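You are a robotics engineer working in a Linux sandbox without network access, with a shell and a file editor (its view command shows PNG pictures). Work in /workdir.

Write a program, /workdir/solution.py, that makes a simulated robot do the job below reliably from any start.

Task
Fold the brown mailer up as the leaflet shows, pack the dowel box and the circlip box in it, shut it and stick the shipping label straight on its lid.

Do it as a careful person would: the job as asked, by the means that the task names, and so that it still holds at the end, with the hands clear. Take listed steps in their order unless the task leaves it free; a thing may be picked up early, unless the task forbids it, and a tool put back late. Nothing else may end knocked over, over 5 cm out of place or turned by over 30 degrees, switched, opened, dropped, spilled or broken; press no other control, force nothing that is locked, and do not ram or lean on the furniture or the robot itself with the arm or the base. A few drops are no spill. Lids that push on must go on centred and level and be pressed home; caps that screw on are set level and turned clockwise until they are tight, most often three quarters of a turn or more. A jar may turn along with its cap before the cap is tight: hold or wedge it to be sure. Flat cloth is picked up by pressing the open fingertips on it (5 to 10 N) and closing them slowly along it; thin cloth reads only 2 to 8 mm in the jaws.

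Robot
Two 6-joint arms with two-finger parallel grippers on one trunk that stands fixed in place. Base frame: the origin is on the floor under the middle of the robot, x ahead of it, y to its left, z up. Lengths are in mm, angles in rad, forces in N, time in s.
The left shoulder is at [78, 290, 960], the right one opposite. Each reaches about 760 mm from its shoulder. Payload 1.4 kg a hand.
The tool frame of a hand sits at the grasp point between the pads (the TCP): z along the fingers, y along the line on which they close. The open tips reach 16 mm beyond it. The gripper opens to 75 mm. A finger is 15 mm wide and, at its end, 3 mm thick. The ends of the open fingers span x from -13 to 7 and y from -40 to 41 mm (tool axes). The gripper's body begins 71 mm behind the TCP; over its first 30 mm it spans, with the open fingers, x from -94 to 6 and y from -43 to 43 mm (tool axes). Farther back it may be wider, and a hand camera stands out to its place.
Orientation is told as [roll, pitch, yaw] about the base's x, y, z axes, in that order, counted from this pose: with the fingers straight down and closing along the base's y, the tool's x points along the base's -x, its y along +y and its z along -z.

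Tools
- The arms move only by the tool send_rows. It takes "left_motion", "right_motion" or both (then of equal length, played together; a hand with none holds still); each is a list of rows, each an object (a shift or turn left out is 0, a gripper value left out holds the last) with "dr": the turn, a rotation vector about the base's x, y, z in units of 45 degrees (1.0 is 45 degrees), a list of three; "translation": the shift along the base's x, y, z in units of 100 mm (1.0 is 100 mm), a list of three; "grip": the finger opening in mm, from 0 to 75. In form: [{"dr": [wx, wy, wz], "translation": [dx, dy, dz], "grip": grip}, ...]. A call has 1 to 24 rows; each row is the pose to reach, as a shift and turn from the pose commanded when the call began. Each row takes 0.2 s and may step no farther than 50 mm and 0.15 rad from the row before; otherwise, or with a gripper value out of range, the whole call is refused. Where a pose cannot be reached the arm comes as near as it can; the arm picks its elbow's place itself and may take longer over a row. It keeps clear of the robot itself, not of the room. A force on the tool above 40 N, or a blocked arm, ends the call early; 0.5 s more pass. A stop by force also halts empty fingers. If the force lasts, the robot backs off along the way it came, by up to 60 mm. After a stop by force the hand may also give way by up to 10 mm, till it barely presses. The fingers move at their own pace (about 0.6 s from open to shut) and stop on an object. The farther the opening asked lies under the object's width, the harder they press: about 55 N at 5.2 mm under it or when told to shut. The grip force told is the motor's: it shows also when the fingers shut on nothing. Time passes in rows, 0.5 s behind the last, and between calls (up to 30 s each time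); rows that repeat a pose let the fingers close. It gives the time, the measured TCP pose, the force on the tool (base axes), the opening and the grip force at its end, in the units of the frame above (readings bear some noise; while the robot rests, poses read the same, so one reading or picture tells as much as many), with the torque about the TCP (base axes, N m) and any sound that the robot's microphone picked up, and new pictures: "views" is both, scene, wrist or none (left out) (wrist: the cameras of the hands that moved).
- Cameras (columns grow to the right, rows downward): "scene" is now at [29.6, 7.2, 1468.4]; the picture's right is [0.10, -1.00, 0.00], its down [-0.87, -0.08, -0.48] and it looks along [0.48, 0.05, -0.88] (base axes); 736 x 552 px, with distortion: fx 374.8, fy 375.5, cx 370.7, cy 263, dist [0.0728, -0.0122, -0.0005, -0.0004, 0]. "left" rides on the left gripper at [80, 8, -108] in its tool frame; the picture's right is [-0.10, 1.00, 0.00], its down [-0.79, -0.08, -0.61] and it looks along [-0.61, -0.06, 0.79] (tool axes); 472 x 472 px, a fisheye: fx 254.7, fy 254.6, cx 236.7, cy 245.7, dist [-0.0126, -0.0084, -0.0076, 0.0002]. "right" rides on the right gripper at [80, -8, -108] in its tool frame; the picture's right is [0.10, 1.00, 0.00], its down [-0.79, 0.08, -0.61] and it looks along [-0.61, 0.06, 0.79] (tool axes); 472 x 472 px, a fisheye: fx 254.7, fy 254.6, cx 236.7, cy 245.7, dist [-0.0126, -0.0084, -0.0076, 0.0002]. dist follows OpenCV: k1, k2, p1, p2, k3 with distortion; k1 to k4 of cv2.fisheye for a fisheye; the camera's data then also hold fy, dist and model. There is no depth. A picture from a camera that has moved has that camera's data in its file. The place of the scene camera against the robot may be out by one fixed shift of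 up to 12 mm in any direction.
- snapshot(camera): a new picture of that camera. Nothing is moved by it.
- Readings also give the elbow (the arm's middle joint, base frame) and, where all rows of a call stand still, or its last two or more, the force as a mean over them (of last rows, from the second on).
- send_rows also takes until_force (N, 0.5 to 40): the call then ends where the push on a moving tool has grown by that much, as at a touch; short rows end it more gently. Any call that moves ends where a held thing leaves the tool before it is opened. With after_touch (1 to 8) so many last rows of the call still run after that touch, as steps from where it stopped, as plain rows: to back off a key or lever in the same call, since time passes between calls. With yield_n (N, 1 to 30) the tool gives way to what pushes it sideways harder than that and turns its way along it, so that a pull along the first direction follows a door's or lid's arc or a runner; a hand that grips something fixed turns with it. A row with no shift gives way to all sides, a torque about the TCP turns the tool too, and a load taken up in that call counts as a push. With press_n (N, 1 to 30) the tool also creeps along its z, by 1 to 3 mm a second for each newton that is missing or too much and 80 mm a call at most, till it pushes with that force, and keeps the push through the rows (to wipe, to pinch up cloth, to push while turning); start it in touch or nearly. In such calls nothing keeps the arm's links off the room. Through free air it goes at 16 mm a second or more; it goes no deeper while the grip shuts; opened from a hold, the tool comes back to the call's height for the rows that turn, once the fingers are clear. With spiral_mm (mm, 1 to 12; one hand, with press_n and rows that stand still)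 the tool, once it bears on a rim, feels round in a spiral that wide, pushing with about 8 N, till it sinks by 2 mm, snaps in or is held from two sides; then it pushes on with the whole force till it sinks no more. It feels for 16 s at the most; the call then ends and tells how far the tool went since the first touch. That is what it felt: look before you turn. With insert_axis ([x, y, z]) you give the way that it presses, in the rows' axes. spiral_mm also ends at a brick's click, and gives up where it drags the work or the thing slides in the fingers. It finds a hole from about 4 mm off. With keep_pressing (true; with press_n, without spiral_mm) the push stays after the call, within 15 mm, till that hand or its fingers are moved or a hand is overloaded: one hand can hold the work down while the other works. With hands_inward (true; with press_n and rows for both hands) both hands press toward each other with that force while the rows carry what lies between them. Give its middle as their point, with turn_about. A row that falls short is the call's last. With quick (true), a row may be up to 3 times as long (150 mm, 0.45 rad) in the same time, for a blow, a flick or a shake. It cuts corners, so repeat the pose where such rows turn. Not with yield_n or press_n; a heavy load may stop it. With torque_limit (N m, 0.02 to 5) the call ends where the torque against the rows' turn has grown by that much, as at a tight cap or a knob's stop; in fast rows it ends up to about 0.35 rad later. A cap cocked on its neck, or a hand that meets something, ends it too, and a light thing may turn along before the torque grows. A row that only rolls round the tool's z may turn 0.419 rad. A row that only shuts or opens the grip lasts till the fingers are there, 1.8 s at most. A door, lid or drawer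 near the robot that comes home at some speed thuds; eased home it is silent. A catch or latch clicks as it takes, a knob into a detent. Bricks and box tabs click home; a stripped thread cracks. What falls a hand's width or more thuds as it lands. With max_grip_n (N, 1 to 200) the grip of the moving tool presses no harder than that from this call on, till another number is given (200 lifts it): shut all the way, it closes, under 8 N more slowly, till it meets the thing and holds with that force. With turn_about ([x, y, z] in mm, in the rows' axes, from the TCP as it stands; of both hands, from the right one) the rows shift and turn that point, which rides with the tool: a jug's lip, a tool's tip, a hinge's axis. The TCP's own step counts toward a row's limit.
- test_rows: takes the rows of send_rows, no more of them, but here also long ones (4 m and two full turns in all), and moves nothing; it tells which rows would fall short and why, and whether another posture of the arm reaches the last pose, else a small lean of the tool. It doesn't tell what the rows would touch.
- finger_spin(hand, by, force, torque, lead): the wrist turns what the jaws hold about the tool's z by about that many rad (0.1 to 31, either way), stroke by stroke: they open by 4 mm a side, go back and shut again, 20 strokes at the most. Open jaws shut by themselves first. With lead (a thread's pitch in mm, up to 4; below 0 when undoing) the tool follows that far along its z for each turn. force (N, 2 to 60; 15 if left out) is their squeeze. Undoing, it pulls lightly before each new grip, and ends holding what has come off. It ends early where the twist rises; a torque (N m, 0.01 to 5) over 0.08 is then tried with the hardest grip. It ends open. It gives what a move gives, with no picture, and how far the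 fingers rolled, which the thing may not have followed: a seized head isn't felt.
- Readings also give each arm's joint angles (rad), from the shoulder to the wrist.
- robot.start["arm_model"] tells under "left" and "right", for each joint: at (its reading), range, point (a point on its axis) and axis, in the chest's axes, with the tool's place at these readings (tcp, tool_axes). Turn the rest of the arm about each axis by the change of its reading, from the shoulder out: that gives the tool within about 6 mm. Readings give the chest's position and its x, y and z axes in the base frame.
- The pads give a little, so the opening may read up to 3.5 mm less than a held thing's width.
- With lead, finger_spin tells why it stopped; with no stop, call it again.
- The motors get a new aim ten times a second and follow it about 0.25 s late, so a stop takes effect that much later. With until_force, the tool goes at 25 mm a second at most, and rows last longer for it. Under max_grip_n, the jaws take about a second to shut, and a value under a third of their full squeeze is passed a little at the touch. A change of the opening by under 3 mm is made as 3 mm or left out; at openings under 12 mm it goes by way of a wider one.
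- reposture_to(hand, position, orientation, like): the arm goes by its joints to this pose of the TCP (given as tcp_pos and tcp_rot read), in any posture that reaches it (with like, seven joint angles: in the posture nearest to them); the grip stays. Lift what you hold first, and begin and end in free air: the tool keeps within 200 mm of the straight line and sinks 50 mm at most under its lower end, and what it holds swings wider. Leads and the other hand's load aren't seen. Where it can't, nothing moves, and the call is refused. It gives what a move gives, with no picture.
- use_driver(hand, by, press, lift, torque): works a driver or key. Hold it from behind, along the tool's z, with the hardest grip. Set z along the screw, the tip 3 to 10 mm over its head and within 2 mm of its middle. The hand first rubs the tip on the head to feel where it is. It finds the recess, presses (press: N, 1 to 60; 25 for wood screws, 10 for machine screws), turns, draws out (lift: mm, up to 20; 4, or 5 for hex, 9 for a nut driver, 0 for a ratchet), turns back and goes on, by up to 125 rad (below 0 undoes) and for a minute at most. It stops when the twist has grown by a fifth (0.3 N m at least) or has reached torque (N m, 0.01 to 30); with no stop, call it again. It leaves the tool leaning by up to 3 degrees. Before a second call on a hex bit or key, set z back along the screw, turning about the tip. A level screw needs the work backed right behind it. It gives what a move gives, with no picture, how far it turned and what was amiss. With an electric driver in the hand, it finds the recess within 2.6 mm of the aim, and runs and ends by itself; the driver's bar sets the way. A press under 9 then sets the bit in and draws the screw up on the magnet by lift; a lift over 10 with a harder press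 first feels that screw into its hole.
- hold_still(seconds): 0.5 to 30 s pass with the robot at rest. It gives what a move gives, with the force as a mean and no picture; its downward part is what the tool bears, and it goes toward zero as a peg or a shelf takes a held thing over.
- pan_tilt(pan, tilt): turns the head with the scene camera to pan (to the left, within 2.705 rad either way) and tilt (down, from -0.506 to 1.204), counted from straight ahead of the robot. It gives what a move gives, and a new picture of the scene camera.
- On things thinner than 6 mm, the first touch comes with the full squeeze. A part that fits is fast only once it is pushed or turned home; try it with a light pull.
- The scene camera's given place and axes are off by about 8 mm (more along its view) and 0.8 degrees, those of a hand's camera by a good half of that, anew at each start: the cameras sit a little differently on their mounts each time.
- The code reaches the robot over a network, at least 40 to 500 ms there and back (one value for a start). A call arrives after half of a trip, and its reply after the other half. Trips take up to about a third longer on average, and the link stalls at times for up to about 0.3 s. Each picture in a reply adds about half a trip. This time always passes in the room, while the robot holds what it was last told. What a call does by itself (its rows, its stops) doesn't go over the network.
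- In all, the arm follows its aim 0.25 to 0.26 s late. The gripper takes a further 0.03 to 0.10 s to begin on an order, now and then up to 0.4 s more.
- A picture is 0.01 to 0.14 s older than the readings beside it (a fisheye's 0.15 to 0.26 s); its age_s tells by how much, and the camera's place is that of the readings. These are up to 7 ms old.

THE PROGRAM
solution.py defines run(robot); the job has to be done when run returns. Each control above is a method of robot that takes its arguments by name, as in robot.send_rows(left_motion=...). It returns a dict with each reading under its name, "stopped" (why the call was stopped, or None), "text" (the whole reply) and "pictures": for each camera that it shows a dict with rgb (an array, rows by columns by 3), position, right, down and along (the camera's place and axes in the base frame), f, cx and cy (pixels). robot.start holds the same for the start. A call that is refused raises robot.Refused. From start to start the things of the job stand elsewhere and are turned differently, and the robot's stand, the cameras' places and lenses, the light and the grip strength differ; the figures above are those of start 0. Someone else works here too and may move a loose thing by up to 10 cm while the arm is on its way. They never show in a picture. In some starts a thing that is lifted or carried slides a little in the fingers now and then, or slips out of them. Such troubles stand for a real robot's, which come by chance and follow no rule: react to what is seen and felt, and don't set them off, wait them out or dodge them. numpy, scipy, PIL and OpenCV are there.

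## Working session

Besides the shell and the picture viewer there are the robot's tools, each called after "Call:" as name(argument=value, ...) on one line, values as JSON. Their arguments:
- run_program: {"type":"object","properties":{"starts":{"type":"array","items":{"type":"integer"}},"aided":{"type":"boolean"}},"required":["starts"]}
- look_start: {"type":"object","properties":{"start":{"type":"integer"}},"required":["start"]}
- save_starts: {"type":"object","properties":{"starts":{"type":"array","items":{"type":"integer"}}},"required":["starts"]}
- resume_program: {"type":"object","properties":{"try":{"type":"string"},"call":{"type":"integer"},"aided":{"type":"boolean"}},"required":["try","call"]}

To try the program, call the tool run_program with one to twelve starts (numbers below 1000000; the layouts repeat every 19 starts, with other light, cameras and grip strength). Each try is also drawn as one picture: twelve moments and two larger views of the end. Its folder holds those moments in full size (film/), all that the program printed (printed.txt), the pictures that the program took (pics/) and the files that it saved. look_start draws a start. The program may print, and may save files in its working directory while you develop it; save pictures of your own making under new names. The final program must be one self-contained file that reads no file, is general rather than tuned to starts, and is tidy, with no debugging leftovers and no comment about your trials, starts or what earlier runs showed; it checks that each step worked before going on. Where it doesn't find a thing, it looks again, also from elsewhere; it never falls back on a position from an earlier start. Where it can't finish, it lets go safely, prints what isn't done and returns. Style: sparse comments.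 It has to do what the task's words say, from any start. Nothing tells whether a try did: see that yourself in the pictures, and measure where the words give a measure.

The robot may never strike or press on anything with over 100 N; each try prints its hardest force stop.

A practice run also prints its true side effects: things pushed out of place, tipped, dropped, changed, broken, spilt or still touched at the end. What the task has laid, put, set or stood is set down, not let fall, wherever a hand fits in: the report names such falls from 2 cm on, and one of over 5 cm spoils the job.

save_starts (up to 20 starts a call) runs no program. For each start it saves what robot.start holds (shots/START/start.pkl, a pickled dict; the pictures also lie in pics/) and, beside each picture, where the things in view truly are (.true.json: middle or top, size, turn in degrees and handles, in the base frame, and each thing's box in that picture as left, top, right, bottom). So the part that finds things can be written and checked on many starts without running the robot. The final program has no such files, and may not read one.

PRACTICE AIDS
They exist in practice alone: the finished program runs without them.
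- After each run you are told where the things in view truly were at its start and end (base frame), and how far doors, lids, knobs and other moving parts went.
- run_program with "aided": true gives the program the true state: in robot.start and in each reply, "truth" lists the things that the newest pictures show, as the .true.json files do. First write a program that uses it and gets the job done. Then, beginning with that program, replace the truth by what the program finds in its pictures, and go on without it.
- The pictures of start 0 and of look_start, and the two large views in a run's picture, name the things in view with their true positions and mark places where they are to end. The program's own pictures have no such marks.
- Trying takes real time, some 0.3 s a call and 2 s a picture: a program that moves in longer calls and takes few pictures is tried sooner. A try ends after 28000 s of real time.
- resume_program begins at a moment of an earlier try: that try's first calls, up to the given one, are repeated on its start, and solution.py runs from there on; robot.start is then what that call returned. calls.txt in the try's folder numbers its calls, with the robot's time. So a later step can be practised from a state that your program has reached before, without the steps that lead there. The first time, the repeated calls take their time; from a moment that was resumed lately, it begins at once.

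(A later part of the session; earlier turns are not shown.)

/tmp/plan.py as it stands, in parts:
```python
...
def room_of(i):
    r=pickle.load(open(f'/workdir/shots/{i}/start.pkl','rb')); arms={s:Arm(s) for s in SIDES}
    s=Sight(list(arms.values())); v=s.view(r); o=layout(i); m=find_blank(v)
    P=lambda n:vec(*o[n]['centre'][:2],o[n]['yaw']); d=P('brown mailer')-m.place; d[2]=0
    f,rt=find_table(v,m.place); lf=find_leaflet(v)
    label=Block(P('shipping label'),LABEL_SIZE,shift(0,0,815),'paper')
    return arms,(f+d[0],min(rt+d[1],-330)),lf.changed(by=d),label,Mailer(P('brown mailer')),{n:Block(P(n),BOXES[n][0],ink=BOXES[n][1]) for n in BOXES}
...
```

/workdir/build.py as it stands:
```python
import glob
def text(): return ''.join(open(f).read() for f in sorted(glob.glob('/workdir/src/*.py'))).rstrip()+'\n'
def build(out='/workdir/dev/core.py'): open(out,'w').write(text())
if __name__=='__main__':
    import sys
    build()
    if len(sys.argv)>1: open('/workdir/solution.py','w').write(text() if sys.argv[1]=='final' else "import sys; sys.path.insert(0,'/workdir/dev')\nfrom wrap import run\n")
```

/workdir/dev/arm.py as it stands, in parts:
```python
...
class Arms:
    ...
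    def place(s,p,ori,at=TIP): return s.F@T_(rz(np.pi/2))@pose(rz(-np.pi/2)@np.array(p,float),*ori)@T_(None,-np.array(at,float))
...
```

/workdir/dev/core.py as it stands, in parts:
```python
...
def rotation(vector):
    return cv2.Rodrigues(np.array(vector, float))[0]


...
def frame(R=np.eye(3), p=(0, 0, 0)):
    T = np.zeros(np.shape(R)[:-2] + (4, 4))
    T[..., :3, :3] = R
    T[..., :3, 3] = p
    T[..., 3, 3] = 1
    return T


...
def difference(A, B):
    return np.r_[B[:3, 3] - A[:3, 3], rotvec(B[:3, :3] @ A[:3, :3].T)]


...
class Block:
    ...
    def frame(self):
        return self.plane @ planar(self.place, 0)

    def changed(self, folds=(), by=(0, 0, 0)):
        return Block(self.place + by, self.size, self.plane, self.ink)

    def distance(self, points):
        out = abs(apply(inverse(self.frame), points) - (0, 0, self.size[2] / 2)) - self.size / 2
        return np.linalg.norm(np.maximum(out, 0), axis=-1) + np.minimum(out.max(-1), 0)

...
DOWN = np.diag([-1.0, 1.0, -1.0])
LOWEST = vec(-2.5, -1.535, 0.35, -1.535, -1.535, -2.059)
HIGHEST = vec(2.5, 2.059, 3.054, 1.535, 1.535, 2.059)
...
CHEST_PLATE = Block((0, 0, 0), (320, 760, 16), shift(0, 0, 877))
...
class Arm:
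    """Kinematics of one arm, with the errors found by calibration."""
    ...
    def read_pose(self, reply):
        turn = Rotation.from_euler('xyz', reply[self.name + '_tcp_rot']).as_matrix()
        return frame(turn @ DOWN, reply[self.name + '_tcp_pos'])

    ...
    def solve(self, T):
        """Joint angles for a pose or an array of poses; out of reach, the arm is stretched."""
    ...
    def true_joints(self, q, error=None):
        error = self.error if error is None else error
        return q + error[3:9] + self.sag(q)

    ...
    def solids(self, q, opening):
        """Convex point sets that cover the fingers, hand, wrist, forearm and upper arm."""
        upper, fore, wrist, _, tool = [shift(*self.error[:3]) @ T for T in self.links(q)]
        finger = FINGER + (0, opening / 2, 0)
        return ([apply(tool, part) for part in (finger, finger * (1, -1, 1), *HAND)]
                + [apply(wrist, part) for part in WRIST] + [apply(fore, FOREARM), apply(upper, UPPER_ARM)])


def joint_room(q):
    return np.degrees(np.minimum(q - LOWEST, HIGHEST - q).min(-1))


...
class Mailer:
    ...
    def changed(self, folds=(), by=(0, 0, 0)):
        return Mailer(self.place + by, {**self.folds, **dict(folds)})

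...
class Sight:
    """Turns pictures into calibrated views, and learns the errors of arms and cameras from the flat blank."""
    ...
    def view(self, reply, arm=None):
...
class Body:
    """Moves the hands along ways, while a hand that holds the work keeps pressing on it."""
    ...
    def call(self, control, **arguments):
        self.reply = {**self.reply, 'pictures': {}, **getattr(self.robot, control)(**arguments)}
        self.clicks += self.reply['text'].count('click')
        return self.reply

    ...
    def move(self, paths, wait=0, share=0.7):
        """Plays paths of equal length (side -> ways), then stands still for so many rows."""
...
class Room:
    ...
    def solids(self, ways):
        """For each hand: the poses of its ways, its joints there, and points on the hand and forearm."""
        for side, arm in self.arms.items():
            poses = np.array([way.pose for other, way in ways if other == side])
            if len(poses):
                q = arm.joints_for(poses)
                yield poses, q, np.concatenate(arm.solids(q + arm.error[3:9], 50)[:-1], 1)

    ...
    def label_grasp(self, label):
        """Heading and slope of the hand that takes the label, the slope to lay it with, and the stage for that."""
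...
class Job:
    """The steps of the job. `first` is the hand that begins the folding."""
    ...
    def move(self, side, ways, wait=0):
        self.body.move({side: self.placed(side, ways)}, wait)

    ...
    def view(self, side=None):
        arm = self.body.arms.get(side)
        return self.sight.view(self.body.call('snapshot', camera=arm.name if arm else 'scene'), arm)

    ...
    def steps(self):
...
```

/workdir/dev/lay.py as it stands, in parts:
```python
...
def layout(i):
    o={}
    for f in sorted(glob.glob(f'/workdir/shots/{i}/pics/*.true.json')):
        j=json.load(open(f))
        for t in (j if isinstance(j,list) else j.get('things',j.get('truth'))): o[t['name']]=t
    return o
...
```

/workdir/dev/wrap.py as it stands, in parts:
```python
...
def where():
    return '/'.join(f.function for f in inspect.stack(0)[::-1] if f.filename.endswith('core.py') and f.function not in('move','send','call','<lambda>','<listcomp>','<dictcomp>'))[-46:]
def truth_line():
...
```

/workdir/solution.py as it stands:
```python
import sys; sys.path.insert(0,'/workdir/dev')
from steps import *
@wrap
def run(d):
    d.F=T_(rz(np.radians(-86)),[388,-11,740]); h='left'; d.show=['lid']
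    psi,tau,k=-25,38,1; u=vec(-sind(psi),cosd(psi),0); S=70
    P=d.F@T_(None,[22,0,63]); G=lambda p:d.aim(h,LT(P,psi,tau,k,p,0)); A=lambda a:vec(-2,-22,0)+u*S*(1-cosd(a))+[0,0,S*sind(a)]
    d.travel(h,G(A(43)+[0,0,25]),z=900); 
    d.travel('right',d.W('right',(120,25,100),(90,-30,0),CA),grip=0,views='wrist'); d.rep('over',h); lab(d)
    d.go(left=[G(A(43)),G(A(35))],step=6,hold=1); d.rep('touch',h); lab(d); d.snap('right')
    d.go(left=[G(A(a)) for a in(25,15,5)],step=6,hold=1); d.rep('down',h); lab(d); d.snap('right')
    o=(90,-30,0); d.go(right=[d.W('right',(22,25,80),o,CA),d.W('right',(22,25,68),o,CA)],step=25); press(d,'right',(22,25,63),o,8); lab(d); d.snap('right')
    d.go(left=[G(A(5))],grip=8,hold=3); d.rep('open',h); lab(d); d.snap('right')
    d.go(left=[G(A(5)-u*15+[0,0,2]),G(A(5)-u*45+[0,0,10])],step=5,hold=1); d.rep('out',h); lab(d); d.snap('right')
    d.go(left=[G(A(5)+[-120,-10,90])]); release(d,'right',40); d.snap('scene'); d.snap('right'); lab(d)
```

```bash
cd /workdir; cat src/i_job.py
```

```text
# ---------------------------------------------------------------- the job

ONE_LAYER, TWO_LAYERS = (1.0, 3.9), (3.9, 8.0)
HEAD_TILT = 1.08


def expect(condition, trouble):
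    if not condition:
        raise Unfinished(trouble)


class Job:
    """The steps of the job. `first` is the hand that begins the folding."""

    def __init__(self, robot):
        self.body = Body(robot)
        self.sight = Sight(list(self.body.arms.values()))
        self.mailer = self.room = self.label = self.first = self.label_grasp = None
        self.boxes, self.exits = {}, {}

    # ---- moving in the mailer's frame

    def placed(self, side, ways):
        return [way.placed(self.mailer.frame, side) for way in ways]

    def move(self, side, ways, wait=0):
        self.body.move({side: self.placed(side, ways)}, wait)

    def travel(self, side, way, height=110):
        self.body.travel({side: way.placed(self.mailer.frame, side)}, TABLE + height)

    def rest(self, side):
        self.travel(side, REST)

    def pinch(self, side, ways, layers=ONE_LAYER):
        self.move(side, ways, wait=3)
        return layers[0] < self.body.gap(side) < layers[1]

    def press(self, side, way, height=100):
        self.travel(side, way.but(12 * UP, force=TCP), height)
        hold = self.body.holds[side] = self.body.press(side, way.placed(self.mailer.frame, side))
        self.exits[side] = [hold.but(force=TCP, pace=20), hold.but(28 * UP, force=TCP, pace=20)]

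    def hold(self, side, way, leave):
        """The hand, which has pinched the card, takes over the holding."""
        self.body.holds[side], = self.placed(side, [way])
        self.exits[side] = self.placed(side, leave)
        self.body.move({side: [self.body.holds[side]]}, wait=1)

    def release(self, side):
        if self.body.holds.pop(side, None):
            self.body.move({side: self.exits.pop(side)})

    def hold_front(self, side, angle):
        way = by_front_wall(angle)
        self.hold(side, way.but(force=-13 * UP, pace=8),
                  [way.but(grip=10), way.but(grip=24), way.but(45 * UP, grip=24)])

    def take_front(self, side, angle):
        for _ in range(3):
            way = by_front_wall(angle)
            self.travel(side, way.but(45 * UP, grip=34))
            self.move(side, [way])
            if self.pinch(side, [way.but(grip=0)]):
                self.hold_front(side, angle)
                return self.hand_over(side)
            self.move(side, [way.but(grip=34), way.but(45 * UP)])
            self.rest(side)
            self.look()
        raise Unfinished('the front wall could not be gripped')

    def take_lid(self, side, lean, force):
        for _ in range(3):
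            now = self.mailer.folds['back'] + self.mailer.folds['lid'] - 90
            far, near = reach_for_lid(now)
            self.travel(side, far)
            self.move(side, [near])
            if self.pinch(side, [near.but(grip=30), near.but(grip=0)]):
                self.hold(side, LID_GRIP.hold(lean, force), LID_GRIP.leave(lean))
                self.fold({'back': 91, 'lid': lean - 1})
                return self.hand_over(side)
            self.move(side, [near.but(grip=66), far])
            self.look({'lid': 15})
        raise Unfinished('the lid could not be gripped')

    def hand_over(self, side):
        if -side in self.body.holds:
            self.release(-side)
            self.rest(-side)
        self.look()

    def carry(self, stage, angle):
        """The hand on the front wall slides the mailer to a place that suits the stage."""
        side, = self.body.holds
        goal = self.room.best_place(stage)
        for _ in range(3):
            if self.room.cost(self.mailer.place, stage) < self.room.cost(goal, stage) + 3:
                return
            way = by_front_wall(angle).but(force=-1.5 * UP, pace=12)
            places = np.linspace(self.mailer.place, self.mailer.place + wrapped(goal - self.mailer.place), 6)
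            self.mailer = Mailer(goal, self.mailer.folds)
            self.rest(-side)
            self.body.move({side: [way.placed(planar(place), side) for place in places]}, wait=1)
            self.hold_front(side, angle)
            self.look(reach=20)

    # ---- looking

    def view(self, side=None):
        arm = self.body.arms.get(side)
        return self.sight.view(self.body.call('snapshot', camera=arm.name if arm else 'scene'), arm)

    def fold(self, folds):
        self.mailer = self.mailer.changed(folds)

    def look(self, doubts=(), reach=10):
        """Brings the mailer's place, and the folds in doubt, up to date."""
        views = [self.view()]
        mailer, share = fit_shape(views, self.mailer, doubts, reach)
        if share < 0.5:
            mailer, _ = search(views[0], self.mailer, range(-30, 31, 3), 130)
            mailer, share = fit_shape(views, mailer, doubts, reach)
        expect(share > 0.3, 'the mailer is not seen as it should be')
        self.mailer = mailer

    def park(self):
        self.body.travel({side: PARKED.placed(FACING, side) for side in SIDES}, TABLE + 200)

    def find(self, name, finder, view):
        """What the finder sees in the view, or else with the hands away and the head turned."""
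        found = finder(view)
        if found is None:
            self.park()
            for pan in (0, -0.35, 0.35):
                self.body.call('pan_tilt', pan=pan, tilt=HEAD_TILT)
                found = finder(self.view())
                if found:
                    break
            self.body.call('pan_tilt', pan=0, tilt=HEAD_TILT)
        expect(found, f'the {name} was not found')
        return found

    def find_box(self, name, view):
        return self.find(name, lambda seen: find_box(seen, *BOXES[name][:2]), view)

    def find_label(self, view):
        return self.find('label', lambda seen: find_label(seen, LABEL_SIZE, FEEDER_TOP), view)

    def calibrate(self, looks, views=()):
        views = list(views)
        for way in looks:
            self.body.travel({side: way.placed(FACING, side) for side in SIDES}, TABLE + 100)
            self.body.dwell(0.5)
            views += [self.view(side) for side in SIDES]
        self.mailer = self.sight.learn(views, self.mailer)

    def survey(self):
        self.park()
        self.body.call('pan_tilt', pan=0, tilt=HEAD_TILT)
        view = self.view()
        self.mailer = self.find('mailer', find_blank, view)
        self.calibrate(LOOKS, [view])
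        expect(min(map(self.sight.count, self.body.arms.values())) >= 2, 'the hands\' cameras did not see the mailer')
        self.label = self.find_label(view)
        self.room = Room(self.body.arms, find_table(view, self.mailer.place), self.find('leaflet', find_leaflet, view),
                         self.label)
        self.boxes = {name: self.find_box(name, view) for name in BOXES}
        self.label_grasp = self.room.label_grasp(self.label)

        def cost(side):
            stages = (front_stage(side), back_stage(side), side_stage(-side, True))
            turn = wrapped(stages[0].usual[2] - self.mailer.place[2])
            return sum(self.room.cost(self.room.best_place(stage), stage) for stage in stages) + abs(turn) / 45

        self.first = min(SIDES, key=cost)

    # ---- the boxes

    def others(self, name):
        return [box for other, box in self.boxes.items() if other != name]

    def pick_box(self, name):
        """Gives the grasp in the frame of the box."""
        body, size = self.body, BOXES[name][0]
        grasp = box_grasp(size)
        for _ in range(6):
            box = self.boxes[name] = self.room.turned_for_grasp(self.boxes[name], self.others(name))
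            if np.hypot(*(box.place[:2] - body.arms[RIGHT].base[:2])) > 520 and self.room.grasp_cost(box, ()) > 10:
                above, *ways = self.room.pull(box)
                body.travel({RIGHT: above})
                body.move({RIGHT: ways})
            else:
                body.travel({RIGHT: grasp.but((-12, 0, 75), grip=75, pace=30).placed(box.frame)})
                body.dwell(0.5)
                view = self.view(RIGHT)
                seen, value = search(view, box, range(-10, 11, 5), 20, 2)
                seen, share = fit_shape([view], seen, reach=6)
                if value > 0.5 and share > 0.35:
                    way = grasp.but(grip=size[1] + 22).placed(seen.frame)
                    body.move({RIGHT: [way.but(22 * UP, pace=25), way]}, wait=1)
                    body.move({RIGHT: [way.but(-body.lag(RIGHT, way) * 0.7, grip=0)]}, wait=4)
                    if self.holds_box(name):
                        held = Way(TCP, np.eye(3), TCP)
                        held.pose = inverse(seen.frame) @ body.pose(RIGHT)
                        body.move({RIGHT: [way.but(40 * UP, grip=None, pace=15)]})
                        if self.holds_box(name):
                            return grasp
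                    body.move({RIGHT: [way.but(grip=75), way.but(60 * UP, pace=25)]})
            body.travel({RIGHT: PARKED.placed(FACING)})
            self.boxes[name] = self.find_box(name, self.view())
        raise Unfinished(f'the {name} could not be picked up')

    def holds_box(self, name):
        return abs(self.body.gap(RIGHT) + 1 - BOXES[name][0][1]) < 4

    def put_box(self, name, T, height, opening):
        """Sets the held box down in that frame; tells whether it was still in the hand."""
        body, size = self.body, BOXES[name][0]
        way = box_grasp(size).placed(T)
        above = way.but(height * UP, pace=25)
        body.travel({RIGHT: above}, above.point[2])
        body.move({RIGHT: [above]}, wait=1)
        if not self.holds_box(name):
            return False
        way = way.but(-body.lag(RIGHT, above) * (0.7, 0.7, 0))
        body.move({RIGHT: [way.but(12 * UP, pace=14), way.but(force=-2 * UP, pace=4)]}, wait=1)
        held = self.holds_box(name)
        body.move({RIGHT: [way.but(grip=size[1] + opening)]}, wait=2)
        body.move({RIGHT: [way.but(20 * UP), way.but(height * UP, pace=20)]})
        return held

    def clear_table(self):
        """Moves the boxes that lie where the mailer or a hand will pass."""
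        room, first = self.room, self.first
        stages = [front_stage(first), back_stage(first), ear_stage(), side_stage(-first, True),
                  side_stage(first, False), self.label_grasp[-1]]
        places = [room.best_place(stage) for stage in stages]
        dragged = [between(self.mailer.place, places[0], t) for t in np.linspace(0.1, 1, 10)]
        swept = room.swept(stages + [Stage([])] * len(dragged), places + dragged)
        for name in sorted(BOXES, key=lambda name: self.boxes[name].place[0]):
            for _ in range(3):
                if self.boxes[name].distance(swept).min() > 22:
                    break
                self.pick_box(name)
                spot = room.parking(self.boxes[name], self.others(name), swept)
                if self.put_box(name, spot.frame, 45, 20):
                    self.boxes[name] = spot
                    break
                self.park()
                self.boxes[name] = self.find_box(name, self.view())

    # ---- folding

    def drag_blank(self):
        stage = front_stage(self.first)
        goal = self.room.best_place(stage)
        aside = {side: Way((235, 330, 130), hand(50, -20), grip=0, pace=45).placed(FACING, side) for side in SIDES}
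        self.body.travel(aside)
        self.look(reach=14)
        for _ in range(12):
            off = abs(wrapped(goal - self.mailer.place))
            if (off < (25, 25, 6)).all() and self.room.cost(self.mailer.place, stage) < self.room.cost(goal, stage) + 3:
                break
            paths, end = self.room.drag_stroke(self.mailer.place, goal)
            self.body.travel({side: path[0].but(12 * UP, force=TCP, pace=30) for side, path in paths.items()},
                             TABLE + 50)
            self.body.move({side: [path[0].but(-2 * UP, force=TCP, pace=5), path[0].but(force=-6 * UP, pace=8), *path,
                                   path[-1].but(force=-UP), path[-1].but(25 * UP, force=TCP)]
                            for side, path in paths.items()})
            self.body.travel(aside, TABLE + 60)
            self.mailer = Mailer(end)
            self.look(reach=20)
        expect((off < (40, 40, 10)).all(), 'the mailer could not be brought within reach')
        self.calibrate(LOOKS[1:3], [self.view()])

    def hook(self, side, hook):
        """Tells whether the pad got under the flap's edge."""
        self.travel(side, hook.above, 95)
        self.move(side, hook.land)
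        self.move(side, hook.pick)
        outward = self.mailer.frame[:3, :3] @ (hook.out * (side, 1, 1))
        if self.body.lag(side, *self.placed(side, hook.pick[-1:])) @ outward > -14:
            self.move(side, hook.walk)
            if self.body.lag(side, *self.placed(side, hook.walk[-1:])) @ outward > -14:
                return True
        self.move(side, [hook.above.but(30 * UP)])
        return False

    def raise_front(self):
        side = self.first
        self.press(-side, PRESS_BACK)
        for _ in range(4):
            self.rest(side)
            self.look({'back': 3})
            if self.hook(side, FRONT_HOOK):
                self.move(side, TIP_FLOOR, wait=1)
                if self.pinch(side, PINCH_FRONT):
                    break
        else:
            raise Unfinished('the front wall could not be lifted')
        self.release(-side)
        self.move(-side, CLEAR_OF_BACK)
        self.move(side, LOWER_FLOOR, wait=1)
        self.fold({'front': 88, 'back': 33})
        self.look({'back': 8})
        self.press(-side, PRESS_FLOOR, 120)
        self.move(side, FRONT_OVER, wait=2)
        self.body.dwell(6)
        self.move(side, FRONT_BACK)
        self.fold({'front': 87, 'back': 35, ('front ear', RIGHT): -13, ('front ear', LEFT): -13})
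        self.look({'back': 5})
        expect(self.pinch(side, REGRIP_FRONT), 'the front wall does not stand')
        self.hold_front(side, 88)
        self.hand_over(side)

    def raise_back(self):
        side = -self.first
        self.carry(back_stage(self.first), 88)
        self.travel(side, REACH_LID[0], 120)
        self.move(side, REACH_LID[1:], wait=1)
        expect(self.pinch(side, PINCH_LID), 'the lid could not be gripped')
        self.move(side, BACK_OVER, wait=1)
        self.body.dwell(6)
        self.move(side, BACK_BACK)
        self.rest(side)
        self.fold({'back': 82, 'lid': -30, **ear_folds(-13)})
        self.look({'back': 8, 'lid': 8})

    def fold_ear(self, side, ear):
        near, push, leave = EARS[ear]
        for _ in range(3):
            self.travel(side, near[0])
            self.move(side, near[1:] + push, wait=1)
            self.body.dwell(3)
            self.move(side, leave)
            self.rest(side)
            self.fold({(ear, side): 85})
            self.look({(ear, side): 20, 'back': 6, 'lid': 6})
            if self.mailer.folds[ear, side] > 60:
                return
        raise Unfinished(f'a {ear} could not be folded in')

    def fold_ears(self):
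        self.carry(ear_stage(), 88)
        for side in (-self.first, self.first):
            if side in self.body.holds:
                self.take_front(-side, 88)
            for ear in EARS:
                self.fold_ear(side, ear)

    def raise_side(self, side):
        for _ in range(4):
            if self.hook(side, SIDE_HOOK):
                self.move(side, CURL, wait=1)
                if self.pinch(side, [PINCH_SIDE]):
                    self.move(side, RAISE_SIDE, wait=1)
                    self.move(side, LEAVE_SIDE)
                    self.fold(side_folds(side, 46, 8, 5))
                    return
            self.rest(side)
            self.look()
        raise Unfinished('a side wall could not be lifted')

    def latch_side(self, side):
        body = self.body
        self.move(side, BEHIND_SIDE + ROLL_OVER, wait=1)
        self.move(side, ROLL_FLAT, wait=1)
        self.move(side, ROLL_DOWN, wait=1)
        clicks = body.clicks
        for _ in range(3):
            self.move(side, [latching(24, 0)], wait=4)
            self.move(side, [latching(24, 8.8)], wait=4)
            for force in (10, 16, 22):
                self.move(side, [latching(14, 8.8, force, 5)], wait=1)
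                if body.clicks > clicks:
                    break
            z = apply(body.pose(side), TIP)[2] - TABLE
            self.move(side, [latching(z + 2, pace=12), latching(z + 4, 20), latching(z + 4, 20), latching(28)])
            if body.clicks > clicks:
                break
        self.move(side, [OFF_SIDE])
        self.rest(side)
        expect(body.clicks > clicks, 'an inner wall did not lock')
        self.fold({**side_folds(side), **ear_folds(90, [side]), 'front': 90, 'back': 91})

    def first_side(self):
        side = -self.first
        self.carry(side_stage(side, True), 88)
        self.take_lid(-side, -25, 12)
        self.raise_side(side)
        self.latch_side(side)
        self.look()

    def second_side(self):
        side = self.first
        self.take_front(-side, 93)
        self.carry(side_stage(side, False), 93)
        self.raise_side(side)
        self.latch_side(side)
        self.look({'lid': 8})

    def pack(self):
        self.carry(self.label_grasp[-1], 93)
        for side in SIDES:
            self.release(side)
            self.rest(side)
        self.look({'lid': 8})
        for name, (_, _, place) in BOXES.items():
            for _ in range(3):
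                self.body.travel({RIGHT: PARKED.placed(FACING)})
                self.boxes[name] = self.find_box(name, self.view())
                self.pick_box(name)
                self.look()
                if self.put_box(name, self.mailer.frame @ planar(place, CARD), 78, 7):
                    break
            else:
                raise Unfinished(f'the {name} kept slipping')
            del self.boxes[name]
        self.rest(RIGHT)
        self.look()

    # ---- the lid

    def fold_wing(self, side):
        grip, (near, sweep) = WING_GRIPS[side], WINGS[side]
        for _ in range(3):
            self.travel(side, near[0], 130)
            self.move(side, near[1:])
            self.move(side, sweep)
            if self.pinch(side, [grip.way(0, grip=0, pace=6)], TWO_LAYERS):
                self.hold(side, grip.hold(0, 18 if grip.flip > 0 else 12), grip.leave(0))
                self.fold({('wing', side): 172})
                return
            self.move(side, grip.leave(0))
            self.look()
        raise Unfinished('a wing of the lid could not be folded')

    def fold_wings(self):
        self.take_lid(LEFT, 0, 18)
        self.fold_wing(RIGHT)
        self.release(LEFT)
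        self.move(LEFT, [Way((200, 20, 190), hand(yaw, 0)) for yaw in (60, 0, -40)])
        self.look()
        self.fold_wing(LEFT)
        self.release(RIGHT)
        self.fold({('wing', RIGHT): 104})
        self.look()

    def shut_lid(self):
        body = self.body
        self.move(RIGHT, REACH_TUCK)
        body.move({RIGHT: self.placed(RIGHT, SWEEP_TUCK)}, share=0.55)
        turning = [WING_GRIPS[LEFT].hold(lean, 10) for lean in HALF_SHUT]
        body.move({RIGHT: self.placed(RIGHT, STEER_HALF), LEFT: self.placed(LEFT, turning)}, wait=1)
        del body.holds[LEFT]
        self.move(LEFT, LEAVE_HALF)
        self.move(LEFT, [Way((190, 40, 150), hand(yaw, 0, roll), grip=0) for yaw, roll in ((-60, 25), (0, 20), (50, 5))]
                  + REACH_BACK)
        self.fold({'lid': 41, 'tuck': 114, ('wing', LEFT): 103})
        self.look()
        stop = BACKSTOP.but(force=(0, -3, 0))
        body.move({RIGHT: self.placed(RIGHT, STEER_DOWN + TUCK_IN),
                   LEFT: self.placed(LEFT, [stop] * len(STEER_DOWN) + [BACKSTOP] * len(TUCK_IN))}, wait=1)
        body.move({RIGHT: self.placed(RIGHT, OFF_LID),
                   LEFT: self.placed(LEFT, [BACKSTOP.but((20, 20, 10), pace=25), BACKSTOP.but((190, 11, 68), pace=25)])})
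        self.fold({'lid': 84, 'tuck': 96})
        self.press(RIGHT, PRESS_LID, 90)
        self.release(RIGHT)
        self.rest(RIGHT)
        self.fold({'lid': 90, 'tuck': 88})
        self.look({'lid': 8})

    # ---- the label

    def take_label(self):
        body, (heading, slope, *_) = self.body, self.label_grasp
        self.label = self.find_label(self.view())
        ways = [way.placed(self.label.frame) for way in taking_label(heading, slope)]
        body.travel({LEFT: ways[0]}, TABLE + 165)
        body.move({LEFT: ways[1:3]}, wait=1)
        body.move({LEFT: ways[3:4]}, wait=3)
        body.move({LEFT: ways[4:]}, wait=1)

    def stick_label(self):
        body, (heading, _, slope, _) = self.body, self.label_grasp
        T = self.mailer.frame
        lay = [laying(angle, heading, slope).placed(T) for angle in (43, 35, 25, 15, 5)]
        body.travel({LEFT: lay[0].but(25 * UP)}, TABLE + 160)
        body.move({LEFT: lay}, wait=1)
        self.press(RIGHT, dab(0, 25))
        backward = T[:3, :3] @ rz(heading) @ (0, -1, 0)
        body.move({LEFT: [lay[-1].but(grip=8)]}, wait=3, share=0)
        body.move({LEFT: [lay[-1].but(15 * backward + 2 * UP, pace=5), lay[-1].but(45 * backward + 10 * UP, pace=5),
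                          lay[-1].but(45 * backward + 60 * UP, pace=30)]}, share=0)
        body.travel({LEFT: PARKED.placed(FACING, LEFT)}, TABLE + 150)
        for x, y in ((0, 0), (-18, -28), (18, -28), (18, 28), (-18, 28)):
            self.release(RIGHT)
            self.press(RIGHT, dab(x, y), 75)
        self.release(RIGHT)
        self.park()

    def let_go(self):
        """Opens the hands where they are and lifts them away."""
        body = self.body
        body.holds.clear()
        for side in SIDES:
            here = Way(apply(body.pose(side), TIP), body.pose(side)[:3, :3], grip=min(body.gap(side) + 25, 75), pace=15)
            body.move({side: [here]}, wait=2)
            body.move({side: [here.but(body.pose(side)[:3, 2] * -40), here.but(body.pose(side)[:3, 2] * -40 + 60 * UP)]})

    def steps(self):
        return [('finding the things', self.survey), ('making room', self.clear_table),
                ('bringing the mailer within reach', self.drag_blank), ('the front wall', self.raise_front),
                ('the back wall', self.raise_back), ('the ears', self.fold_ears), ('one side', self.first_side),
                ('the other side', self.second_side), ('packing', self.pack), ('the wings', self.fold_wings),
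                ('shutting the lid', self.shut_lid), ('taking the label', self.take_label),
                ('sticking the label on', self.stick_label)]


def run(robot):
    job = Job(robot)
    steps = job.steps()
    for done, (_, step) in enumerate(steps):
        try:
            step()
        except (Unfinished, robot.Refused) as trouble:
            print(f'Stopped because {trouble}. Not done: ' + ', '.join(name for name, _ in steps[done:]) + '.')
            with suppress(Unfinished, robot.Refused):
                job.let_go()
            return
    print('The mailer is folded, packed, shut and labelled.')
```

```bash
cd /workdir; cat dev/lay.py; cat /tmp/plan.py; cat dev/cfg.json; cat dev/dry.py; ls runs | tail -12; ls shots/0; df -h /workdir | tail -1
```

```text
from geo import *
import glob
def layout(i):
    o={}
    for f in sorted(glob.glob(f'/workdir/shots/{i}/pics/*.true.json')):
        j=json.load(open(f))
        for t in (j if isinstance(j,list) else j.get('things',j.get('truth'))): o[t['name']]=t
    return o
if __name__=='__main__':
    print(open(glob.glob('/workdir/shots/0/pics/*scene.true.json')[0]).read()[:700])
    for i in range(19):
        o=layout(i); print(i,' '.join(f"{k[:5]}({o[k]['centre'][0]:.0f},{o[k]['centre'][1]:.0f},{o[k]['yaw']:.0f})" for k in('brown mailer','dowel box','circlip box','shipping label') if k in o))
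import sys; sys.path.insert(0,'/workdir/dev')
import pickle,numpy as np,cv2,time
from core import *
from lay import layout
np.set_printoptions(precision=0,suppress=True,linewidth=200)
def room_of(i):
    r=pickle.load(open(f'/workdir/shots/{i}/start.pkl','rb')); arms={s:Arm(s) for s in SIDES}
    s=Sight(list(arms.values())); v=s.view(r); o=layout(i); m=find_blank(v)
    P=lambda n:vec(*o[n]['centre'][:2],o[n]['yaw']); d=P('brown mailer')-m.place; d[2]=0
    f,rt=find_table(v,m.place); lf=find_leaflet(v)
    label=Block(P('shipping label'),LABEL_SIZE,shift(0,0,815),'paper')
    return arms,(f+d[0],min(rt+d[1],-330)),lf.changed(by=d),label,Mailer(P('brown mailer')),{n:Block(P(n),BOXES[n][0],ink=BOXES[n][1]) for n in BOXES}
if __name__=='__main__':
  for i in map(int,sys.argv[1:]) if sys.argv[1:] else range(19):
    t=time.time(); arms,table,lf,label,m,boxes=room_of(i); R=Room(arms,table,lf,label)
    out=f'{i} f{table[0]:.0f} lf{lf.place-[75,0,0]}'
    for n,st in (('cR',crease_stage(1)),('cL',crease_stage(-1)),('ear',ear_stage()),('sR1',side_stage(1,1)),('sL1',side_stage(-1,1))):
        p=R.best_place(st); out+=f' {n}{p}{R.cost(p,st):.0f}'
    h,take,lay,st=R.label_grasp(label); p=R.best_place(st)
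    ts=(R.strain(for_hand(LEFT,[w.placed(label.frame) for w in taking_label(h,take)]),[lf])**2).sum()
    print(out,'lab',h,take,lay,round(ts),p,round(R.cost(p,st)),'box',[round(R.grasp_cost(R.turned_for_grasp(b),[])) for b in boxes.values()],round(time.time()-t))
{"wrist":1}
# usage: dry.py [try call]  - kinematic dry run of solution.py
import sys,os,runpy; sys.path.insert(0,'/workdir/dev')
from arm import *
import body
class Refused(Exception): pass
class Fake:
    Refused=Refused
    def __init__(s):
        s.start=pickle.load(open('/workdir/shots/0/start.pkl','rb')); s.t=0; s.n=0
        s.tr=[dict(name='brown mailer',centre=[323,43,741],yaw=-91,tilt=0)]
        s.cmd={h:readT(s.start,h) for h in SIDE}; s.g={h:75 for h in SIDE}
        if len(sys.argv)>2:
            f=glob.glob(f'/workdir/runs/{sys.argv[1]}*/cmd.pkl')[0]
            k,s.cmd,s.n,F,*_=[x for x in pickle.load(open(f,'rb')) if x[2]==int(sys.argv[2])][0]
            s.tr[0].update(centre=[*F[:2,3],741],yaw=np.degrees(np.arctan2(F[1,0],F[0,0])))
            s.cmd=dict(s.cmd); s.start={**s.reply(),'left_joint angles':k[:7],'right_joint angles':k[7:14],'time_s':k[14]/.002}
        if os.environ.get('M'): x,y,a=map(float,os.environ['M'].split(',')); s.tr[0].update(centre=[x,y,741],yaw=a)
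        s.start['truth']=s.tr
    def reply(s):
        r=dict(stopped=None,text='',time_s=s.t,pictures={c:None for c in('scene','left','right')},truth=s.tr)
        for h,e in SIDE.items():
            T=s.cmd[h]; q=ik(h,T)
            if q is None: q=np.zeros(6)
            r.update({h+'_tcp_pos':T[:3,3],h+'_tcp_rot':Rot.from_matrix(T[:3,:3]@R0).as_euler('xyz'),h+'_force':np.zeros(3),h+'_moment':np.zeros(3),h+'_finger_gap':s.g[h],h+'_grip_force':0,h+'_joint angles':[-e*q[0],q[1],0,q[2],q[3],e*q[4]+np.pi/2,e*q[5]]})
        return r
    def snapshot(s,camera): s.n+=1; return s.reply()
    def hold_still(s,seconds): s.n+=1; return s.reply()
    def send_rows(s,left_motion=None,right_motion=None,**k):
        s.n+=1; C=dict(s.cmd); rows={h:m for h,m in(('left',left_motion),('right',right_motion)) if m}; N=len(next(iter(rows.values()))); s.t+=.2*N+.5; worst=99; low=999; plate=99
        for i in range(N):
            for h,m in rows.items():
                T=T_(rv(np.array(m[i]['dr'])*np.pi/4)@C[h][:3,:3],C[h][:3,3]+np.array(m[i]['translation'])*100); P=s.cmd[h]
                assert np.linalg.norm(T[:3,3]-P[:3,3])<=50 and np.linalg.norm(logR(T[:3,:3]@P[:3,:3].T))<=.15
                s.cmd[h]=T; s.g[h]=m[i].get('grip',s.g[h])
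                if margin(h,T)<0: print('DRY limit',s.n,i,h,None if ik(h,T) is None else np.degrees(ik(h,T)).round())
            if i%2==0 or i==N-1:
              try:
                cl={h:body.cloud(h,Arms.true(s,h,ik(h,s.cmd[h])),s.g[h]) for h in SIDE}; worst=min(worst,body.gap(cl['left'],cl['right']))
                for h in rows:
                    P=np.vstack(cl[h]); low=min(low,P[len(body.FING)*2:,2].min()-740)
                    plate=min(plate,np.hypot(np.maximum(P[:,0]-160,0),np.maximum(abs(P[:,2]-885)-8,0)).min())
              except TypeError: pass
        if worst<20 or low<15 or plate<25: print(f'DRY call {s.n}: hands gap {worst:.0f} body height {low:.0f} plate {plate:.0f}')
        return s.reply()
Fake.cal=pickle.load(open('/workdir/dev/cal0.pkl','rb'))
os.chdir('/tmp'); f=Fake()
if not os.environ.get('V'): Arms.rep=lambda *a,**k:None
runpy.run_path('/workdir/solution.py')['run'](f); print('dry ok',f.n,'calls',round(f.t),'s')
079_start0
080_start0
081_start0
082_start0
082_start1
082_start10
082_start3
082_start6
082_start7
083_start0
084_start0
085_start0
pics
start.pkl
/dev/vda        252G  2.4G   79G   3% /
```

```bash
cd /workdir; cat > dev/dry2.py <<'EOF'
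# kinematic dry run of the real program: dry2.py layout...
import sys,os; sys.path.insert(0,'/workdir/dev'); sys.path.insert(0,'/tmp')
import pickle,inspect,time,numpy as np
import core
from core import *
from plan import room_of
from scipy.spatial import cKDTree
class Refused(Exception): pass
def where(): return '/'.join(f.function for f in inspect.stack(0)[::-1] if f.filename.endswith('core.py') and f.function not in('move','send','call','<lambda>','<listcomp>','<dictcomp>'))[-50:]
def dense(P):
    n=len(P); i=np.arange(n); return np.vstack([P]+[(P+P[(i+k)%n])/2 for k in (1,2,n//2,n//3)])
class Fake:
    Refused=Refused
    def __init__(s,i):
        s.start=pickle.load(open(f'/workdir/shots/{i}/start.pkl','rb')); s.t=0; s.n=0; s.pics=0
        s.arms={a.name:a for a in (Arm(1),Arm(-1))}; s.cmd={h:a.read_pose(s.start) for h,a in s.arms.items()}; s.g={h:75 for h in s.arms}; s.job=None; s.seen=set()
    def reply(s):
        r=dict(stopped=None,text='click',time_s=s.t,pictures={})
        for h,a in s.arms.items():
            T=s.cmd[h]; q=a.solve(T); e=a.side
            r.update({h+'_tcp_pos':T[:3,3],h+'_tcp_rot':Rotation.from_matrix(T[:3,:3]@DOWN).as_euler('xyz'),h+'_force':np.zeros(3),h+'_finger_gap':s.g[h],h+'_joint angles':[e*q[0],q[1],0,q[2],q[3],np.pi/2-e*q[4],-e*q[5]]})
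        return r
    def snapshot(s,camera): s.n+=1; s.pics+=1; return s.reply()
    def pan_tilt(s,**k): s.n+=1; s.pics+=1; s.t+=1; return s.reply()
    def reposture_to(s,**k): s.n+=1; return s.reply()
    def hold_still(s,seconds): s.n+=1; s.t+=seconds; return s.reply()
    def send_rows(s,left_motion=None,right_motion=None,**k):
        s.n+=1; C=dict(s.cmd); rows={h:m for h,m in(('left',left_motion),('right',right_motion)) if m}; N=len(next(iter(rows.values()))); s.t+=.2*N+.5; worst=99; low=999; plate=99; jr=99; leaf=feed=99
        assert N<=24 and len({len(m) for m in rows.values()})==1
        for i in range(N):
            for h,m in rows.items():
                T=frame(rotation(np.array(m[i]['dr'])*np.pi/4)@C[h][:3,:3],C[h][:3,3]+np.array(m[i]['translation'])*100); P=s.cmd[h]
                d=difference(P,T); assert np.linalg.norm(d[:3])<=50 and np.linalg.norm(d[3:])<=.15,(where(),d)
                s.cmd[h]=T; s.g[h]=m[i].get('grip',s.g[h]); q=s.arms[h].solve(T)
                if joint_room(q)<jr: jr=joint_room(q); jw=(h,int(np.minimum(q-LOWEST,HIGHEST-q).argmin()))
            if (i%2==0 or i==N-1) and not s.job.body.holds.get(99):
                cl={}
                for h,a in s.arms.items():
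                    hold=s.job.body.holds.get(a.side)
                    q=a.solve(hold.pose) if hold else a.true_joints(a.solve(s.cmd[h]))
                    cl[h]=np.vstack([dense(p) for p in a.solids(q,s.g[h])[:-1]])
                    if h in rows:
                        plate=min(plate,CHEST_PLATE.distance(cl[h]).min())
                        if s.job.room: leaf=min(leaf,s.job.room.leaflet.distance(cl[h]).min()); feed=min(feed,s.job.room.feeder.distance(cl[h]).min())
                worst=min(worst,cKDTree(cl['left']).query(cl['right'])[0].min())
        o=''
        if worst<20: o+=f' hands {worst:.0f}'
        if plate<18: o+=f' plate {plate:.0f}'
        if jr<2: o+=f' joint {jw} {jr:.0f}'
        if leaf<15: o+=f' leaf {leaf:.0f}'
        if feed<15 and 'take_label' not in where(): o+=f' feeder {feed:.0f}'
        if o: print('  ',s.n,where(),o)
        return s.reply()
def go(i):
    f=Fake(i); job=f.job=Job(f); arms,table,lf,label,m,boxes=room_of(i)
    Job.view=lambda self,side=None: self.body.call('snapshot',camera='scene')
    Job.look=lambda self,*a,**k: self.view()
    def pinch(self,side,ways,layers=None): self.move(side,ways,wait=3); return True
    Job.pinch=pinch; Job.holds_box=lambda self,n: True
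    Body.lag=lambda *a: np.zeros(3)
    Sight.learn=lambda self,v,b:b; Sight.count=lambda *a:9
    core.find_blank=lambda v:m; core.find_label=lambda *a:label; core.find_table=lambda *a:table; core.find_leaflet=lambda v:lf
    def fb(self,name,view):
        b=self.boxes.get(name,boxes[name])
        if 'pick_box' in where(): 
            d=b.place[:2]-arms[1].base[:2]; b=b.changed(by=(*(d/np.linalg.norm(d)*490-d),0))
        return b
    Job.find_box=fb
    core.search=lambda v,s,*a:(s,1); core.fit_shape=lambda v,s,*a,**k:(s,1)
    t0=time.time(); o=''
    for k,(name,step) in enumerate(job.steps()):
        t=f.t; step(); o+=f' {k}:{f.t-t:.0f}'
    print(i,'first',job.first,'lab',job.label_grasp[:3],o,'| calls',f.n,'pics',f.pics,'t',round(f.t),'cpu',round(time.time()-t0))
if __name__=='__main__':
    for i in sys.argv[1:]: go(int(i))
EOF
python build.py; python dev/dry2.py 0
```

```text
   190 pack/pick_box/travel  leaf -1
   193 pack/pick_box  leaf 3
   194 pack/pick_box  leaf 13
   195 pack/pick_box  leaf 13
   197 pack/put_box/travel  leaf 7
   262 stick_label/press/press  hands 8
   264 stick_label  plate 13
0 first -1 lab (10, 26, 38)  0:21 1:16 2:27 3:57 4:27 5:69 6:63 7:57 8:54 9:43 10:38 11:11 12:52 | calls 287 pics 52 t 534 cpu 19
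```

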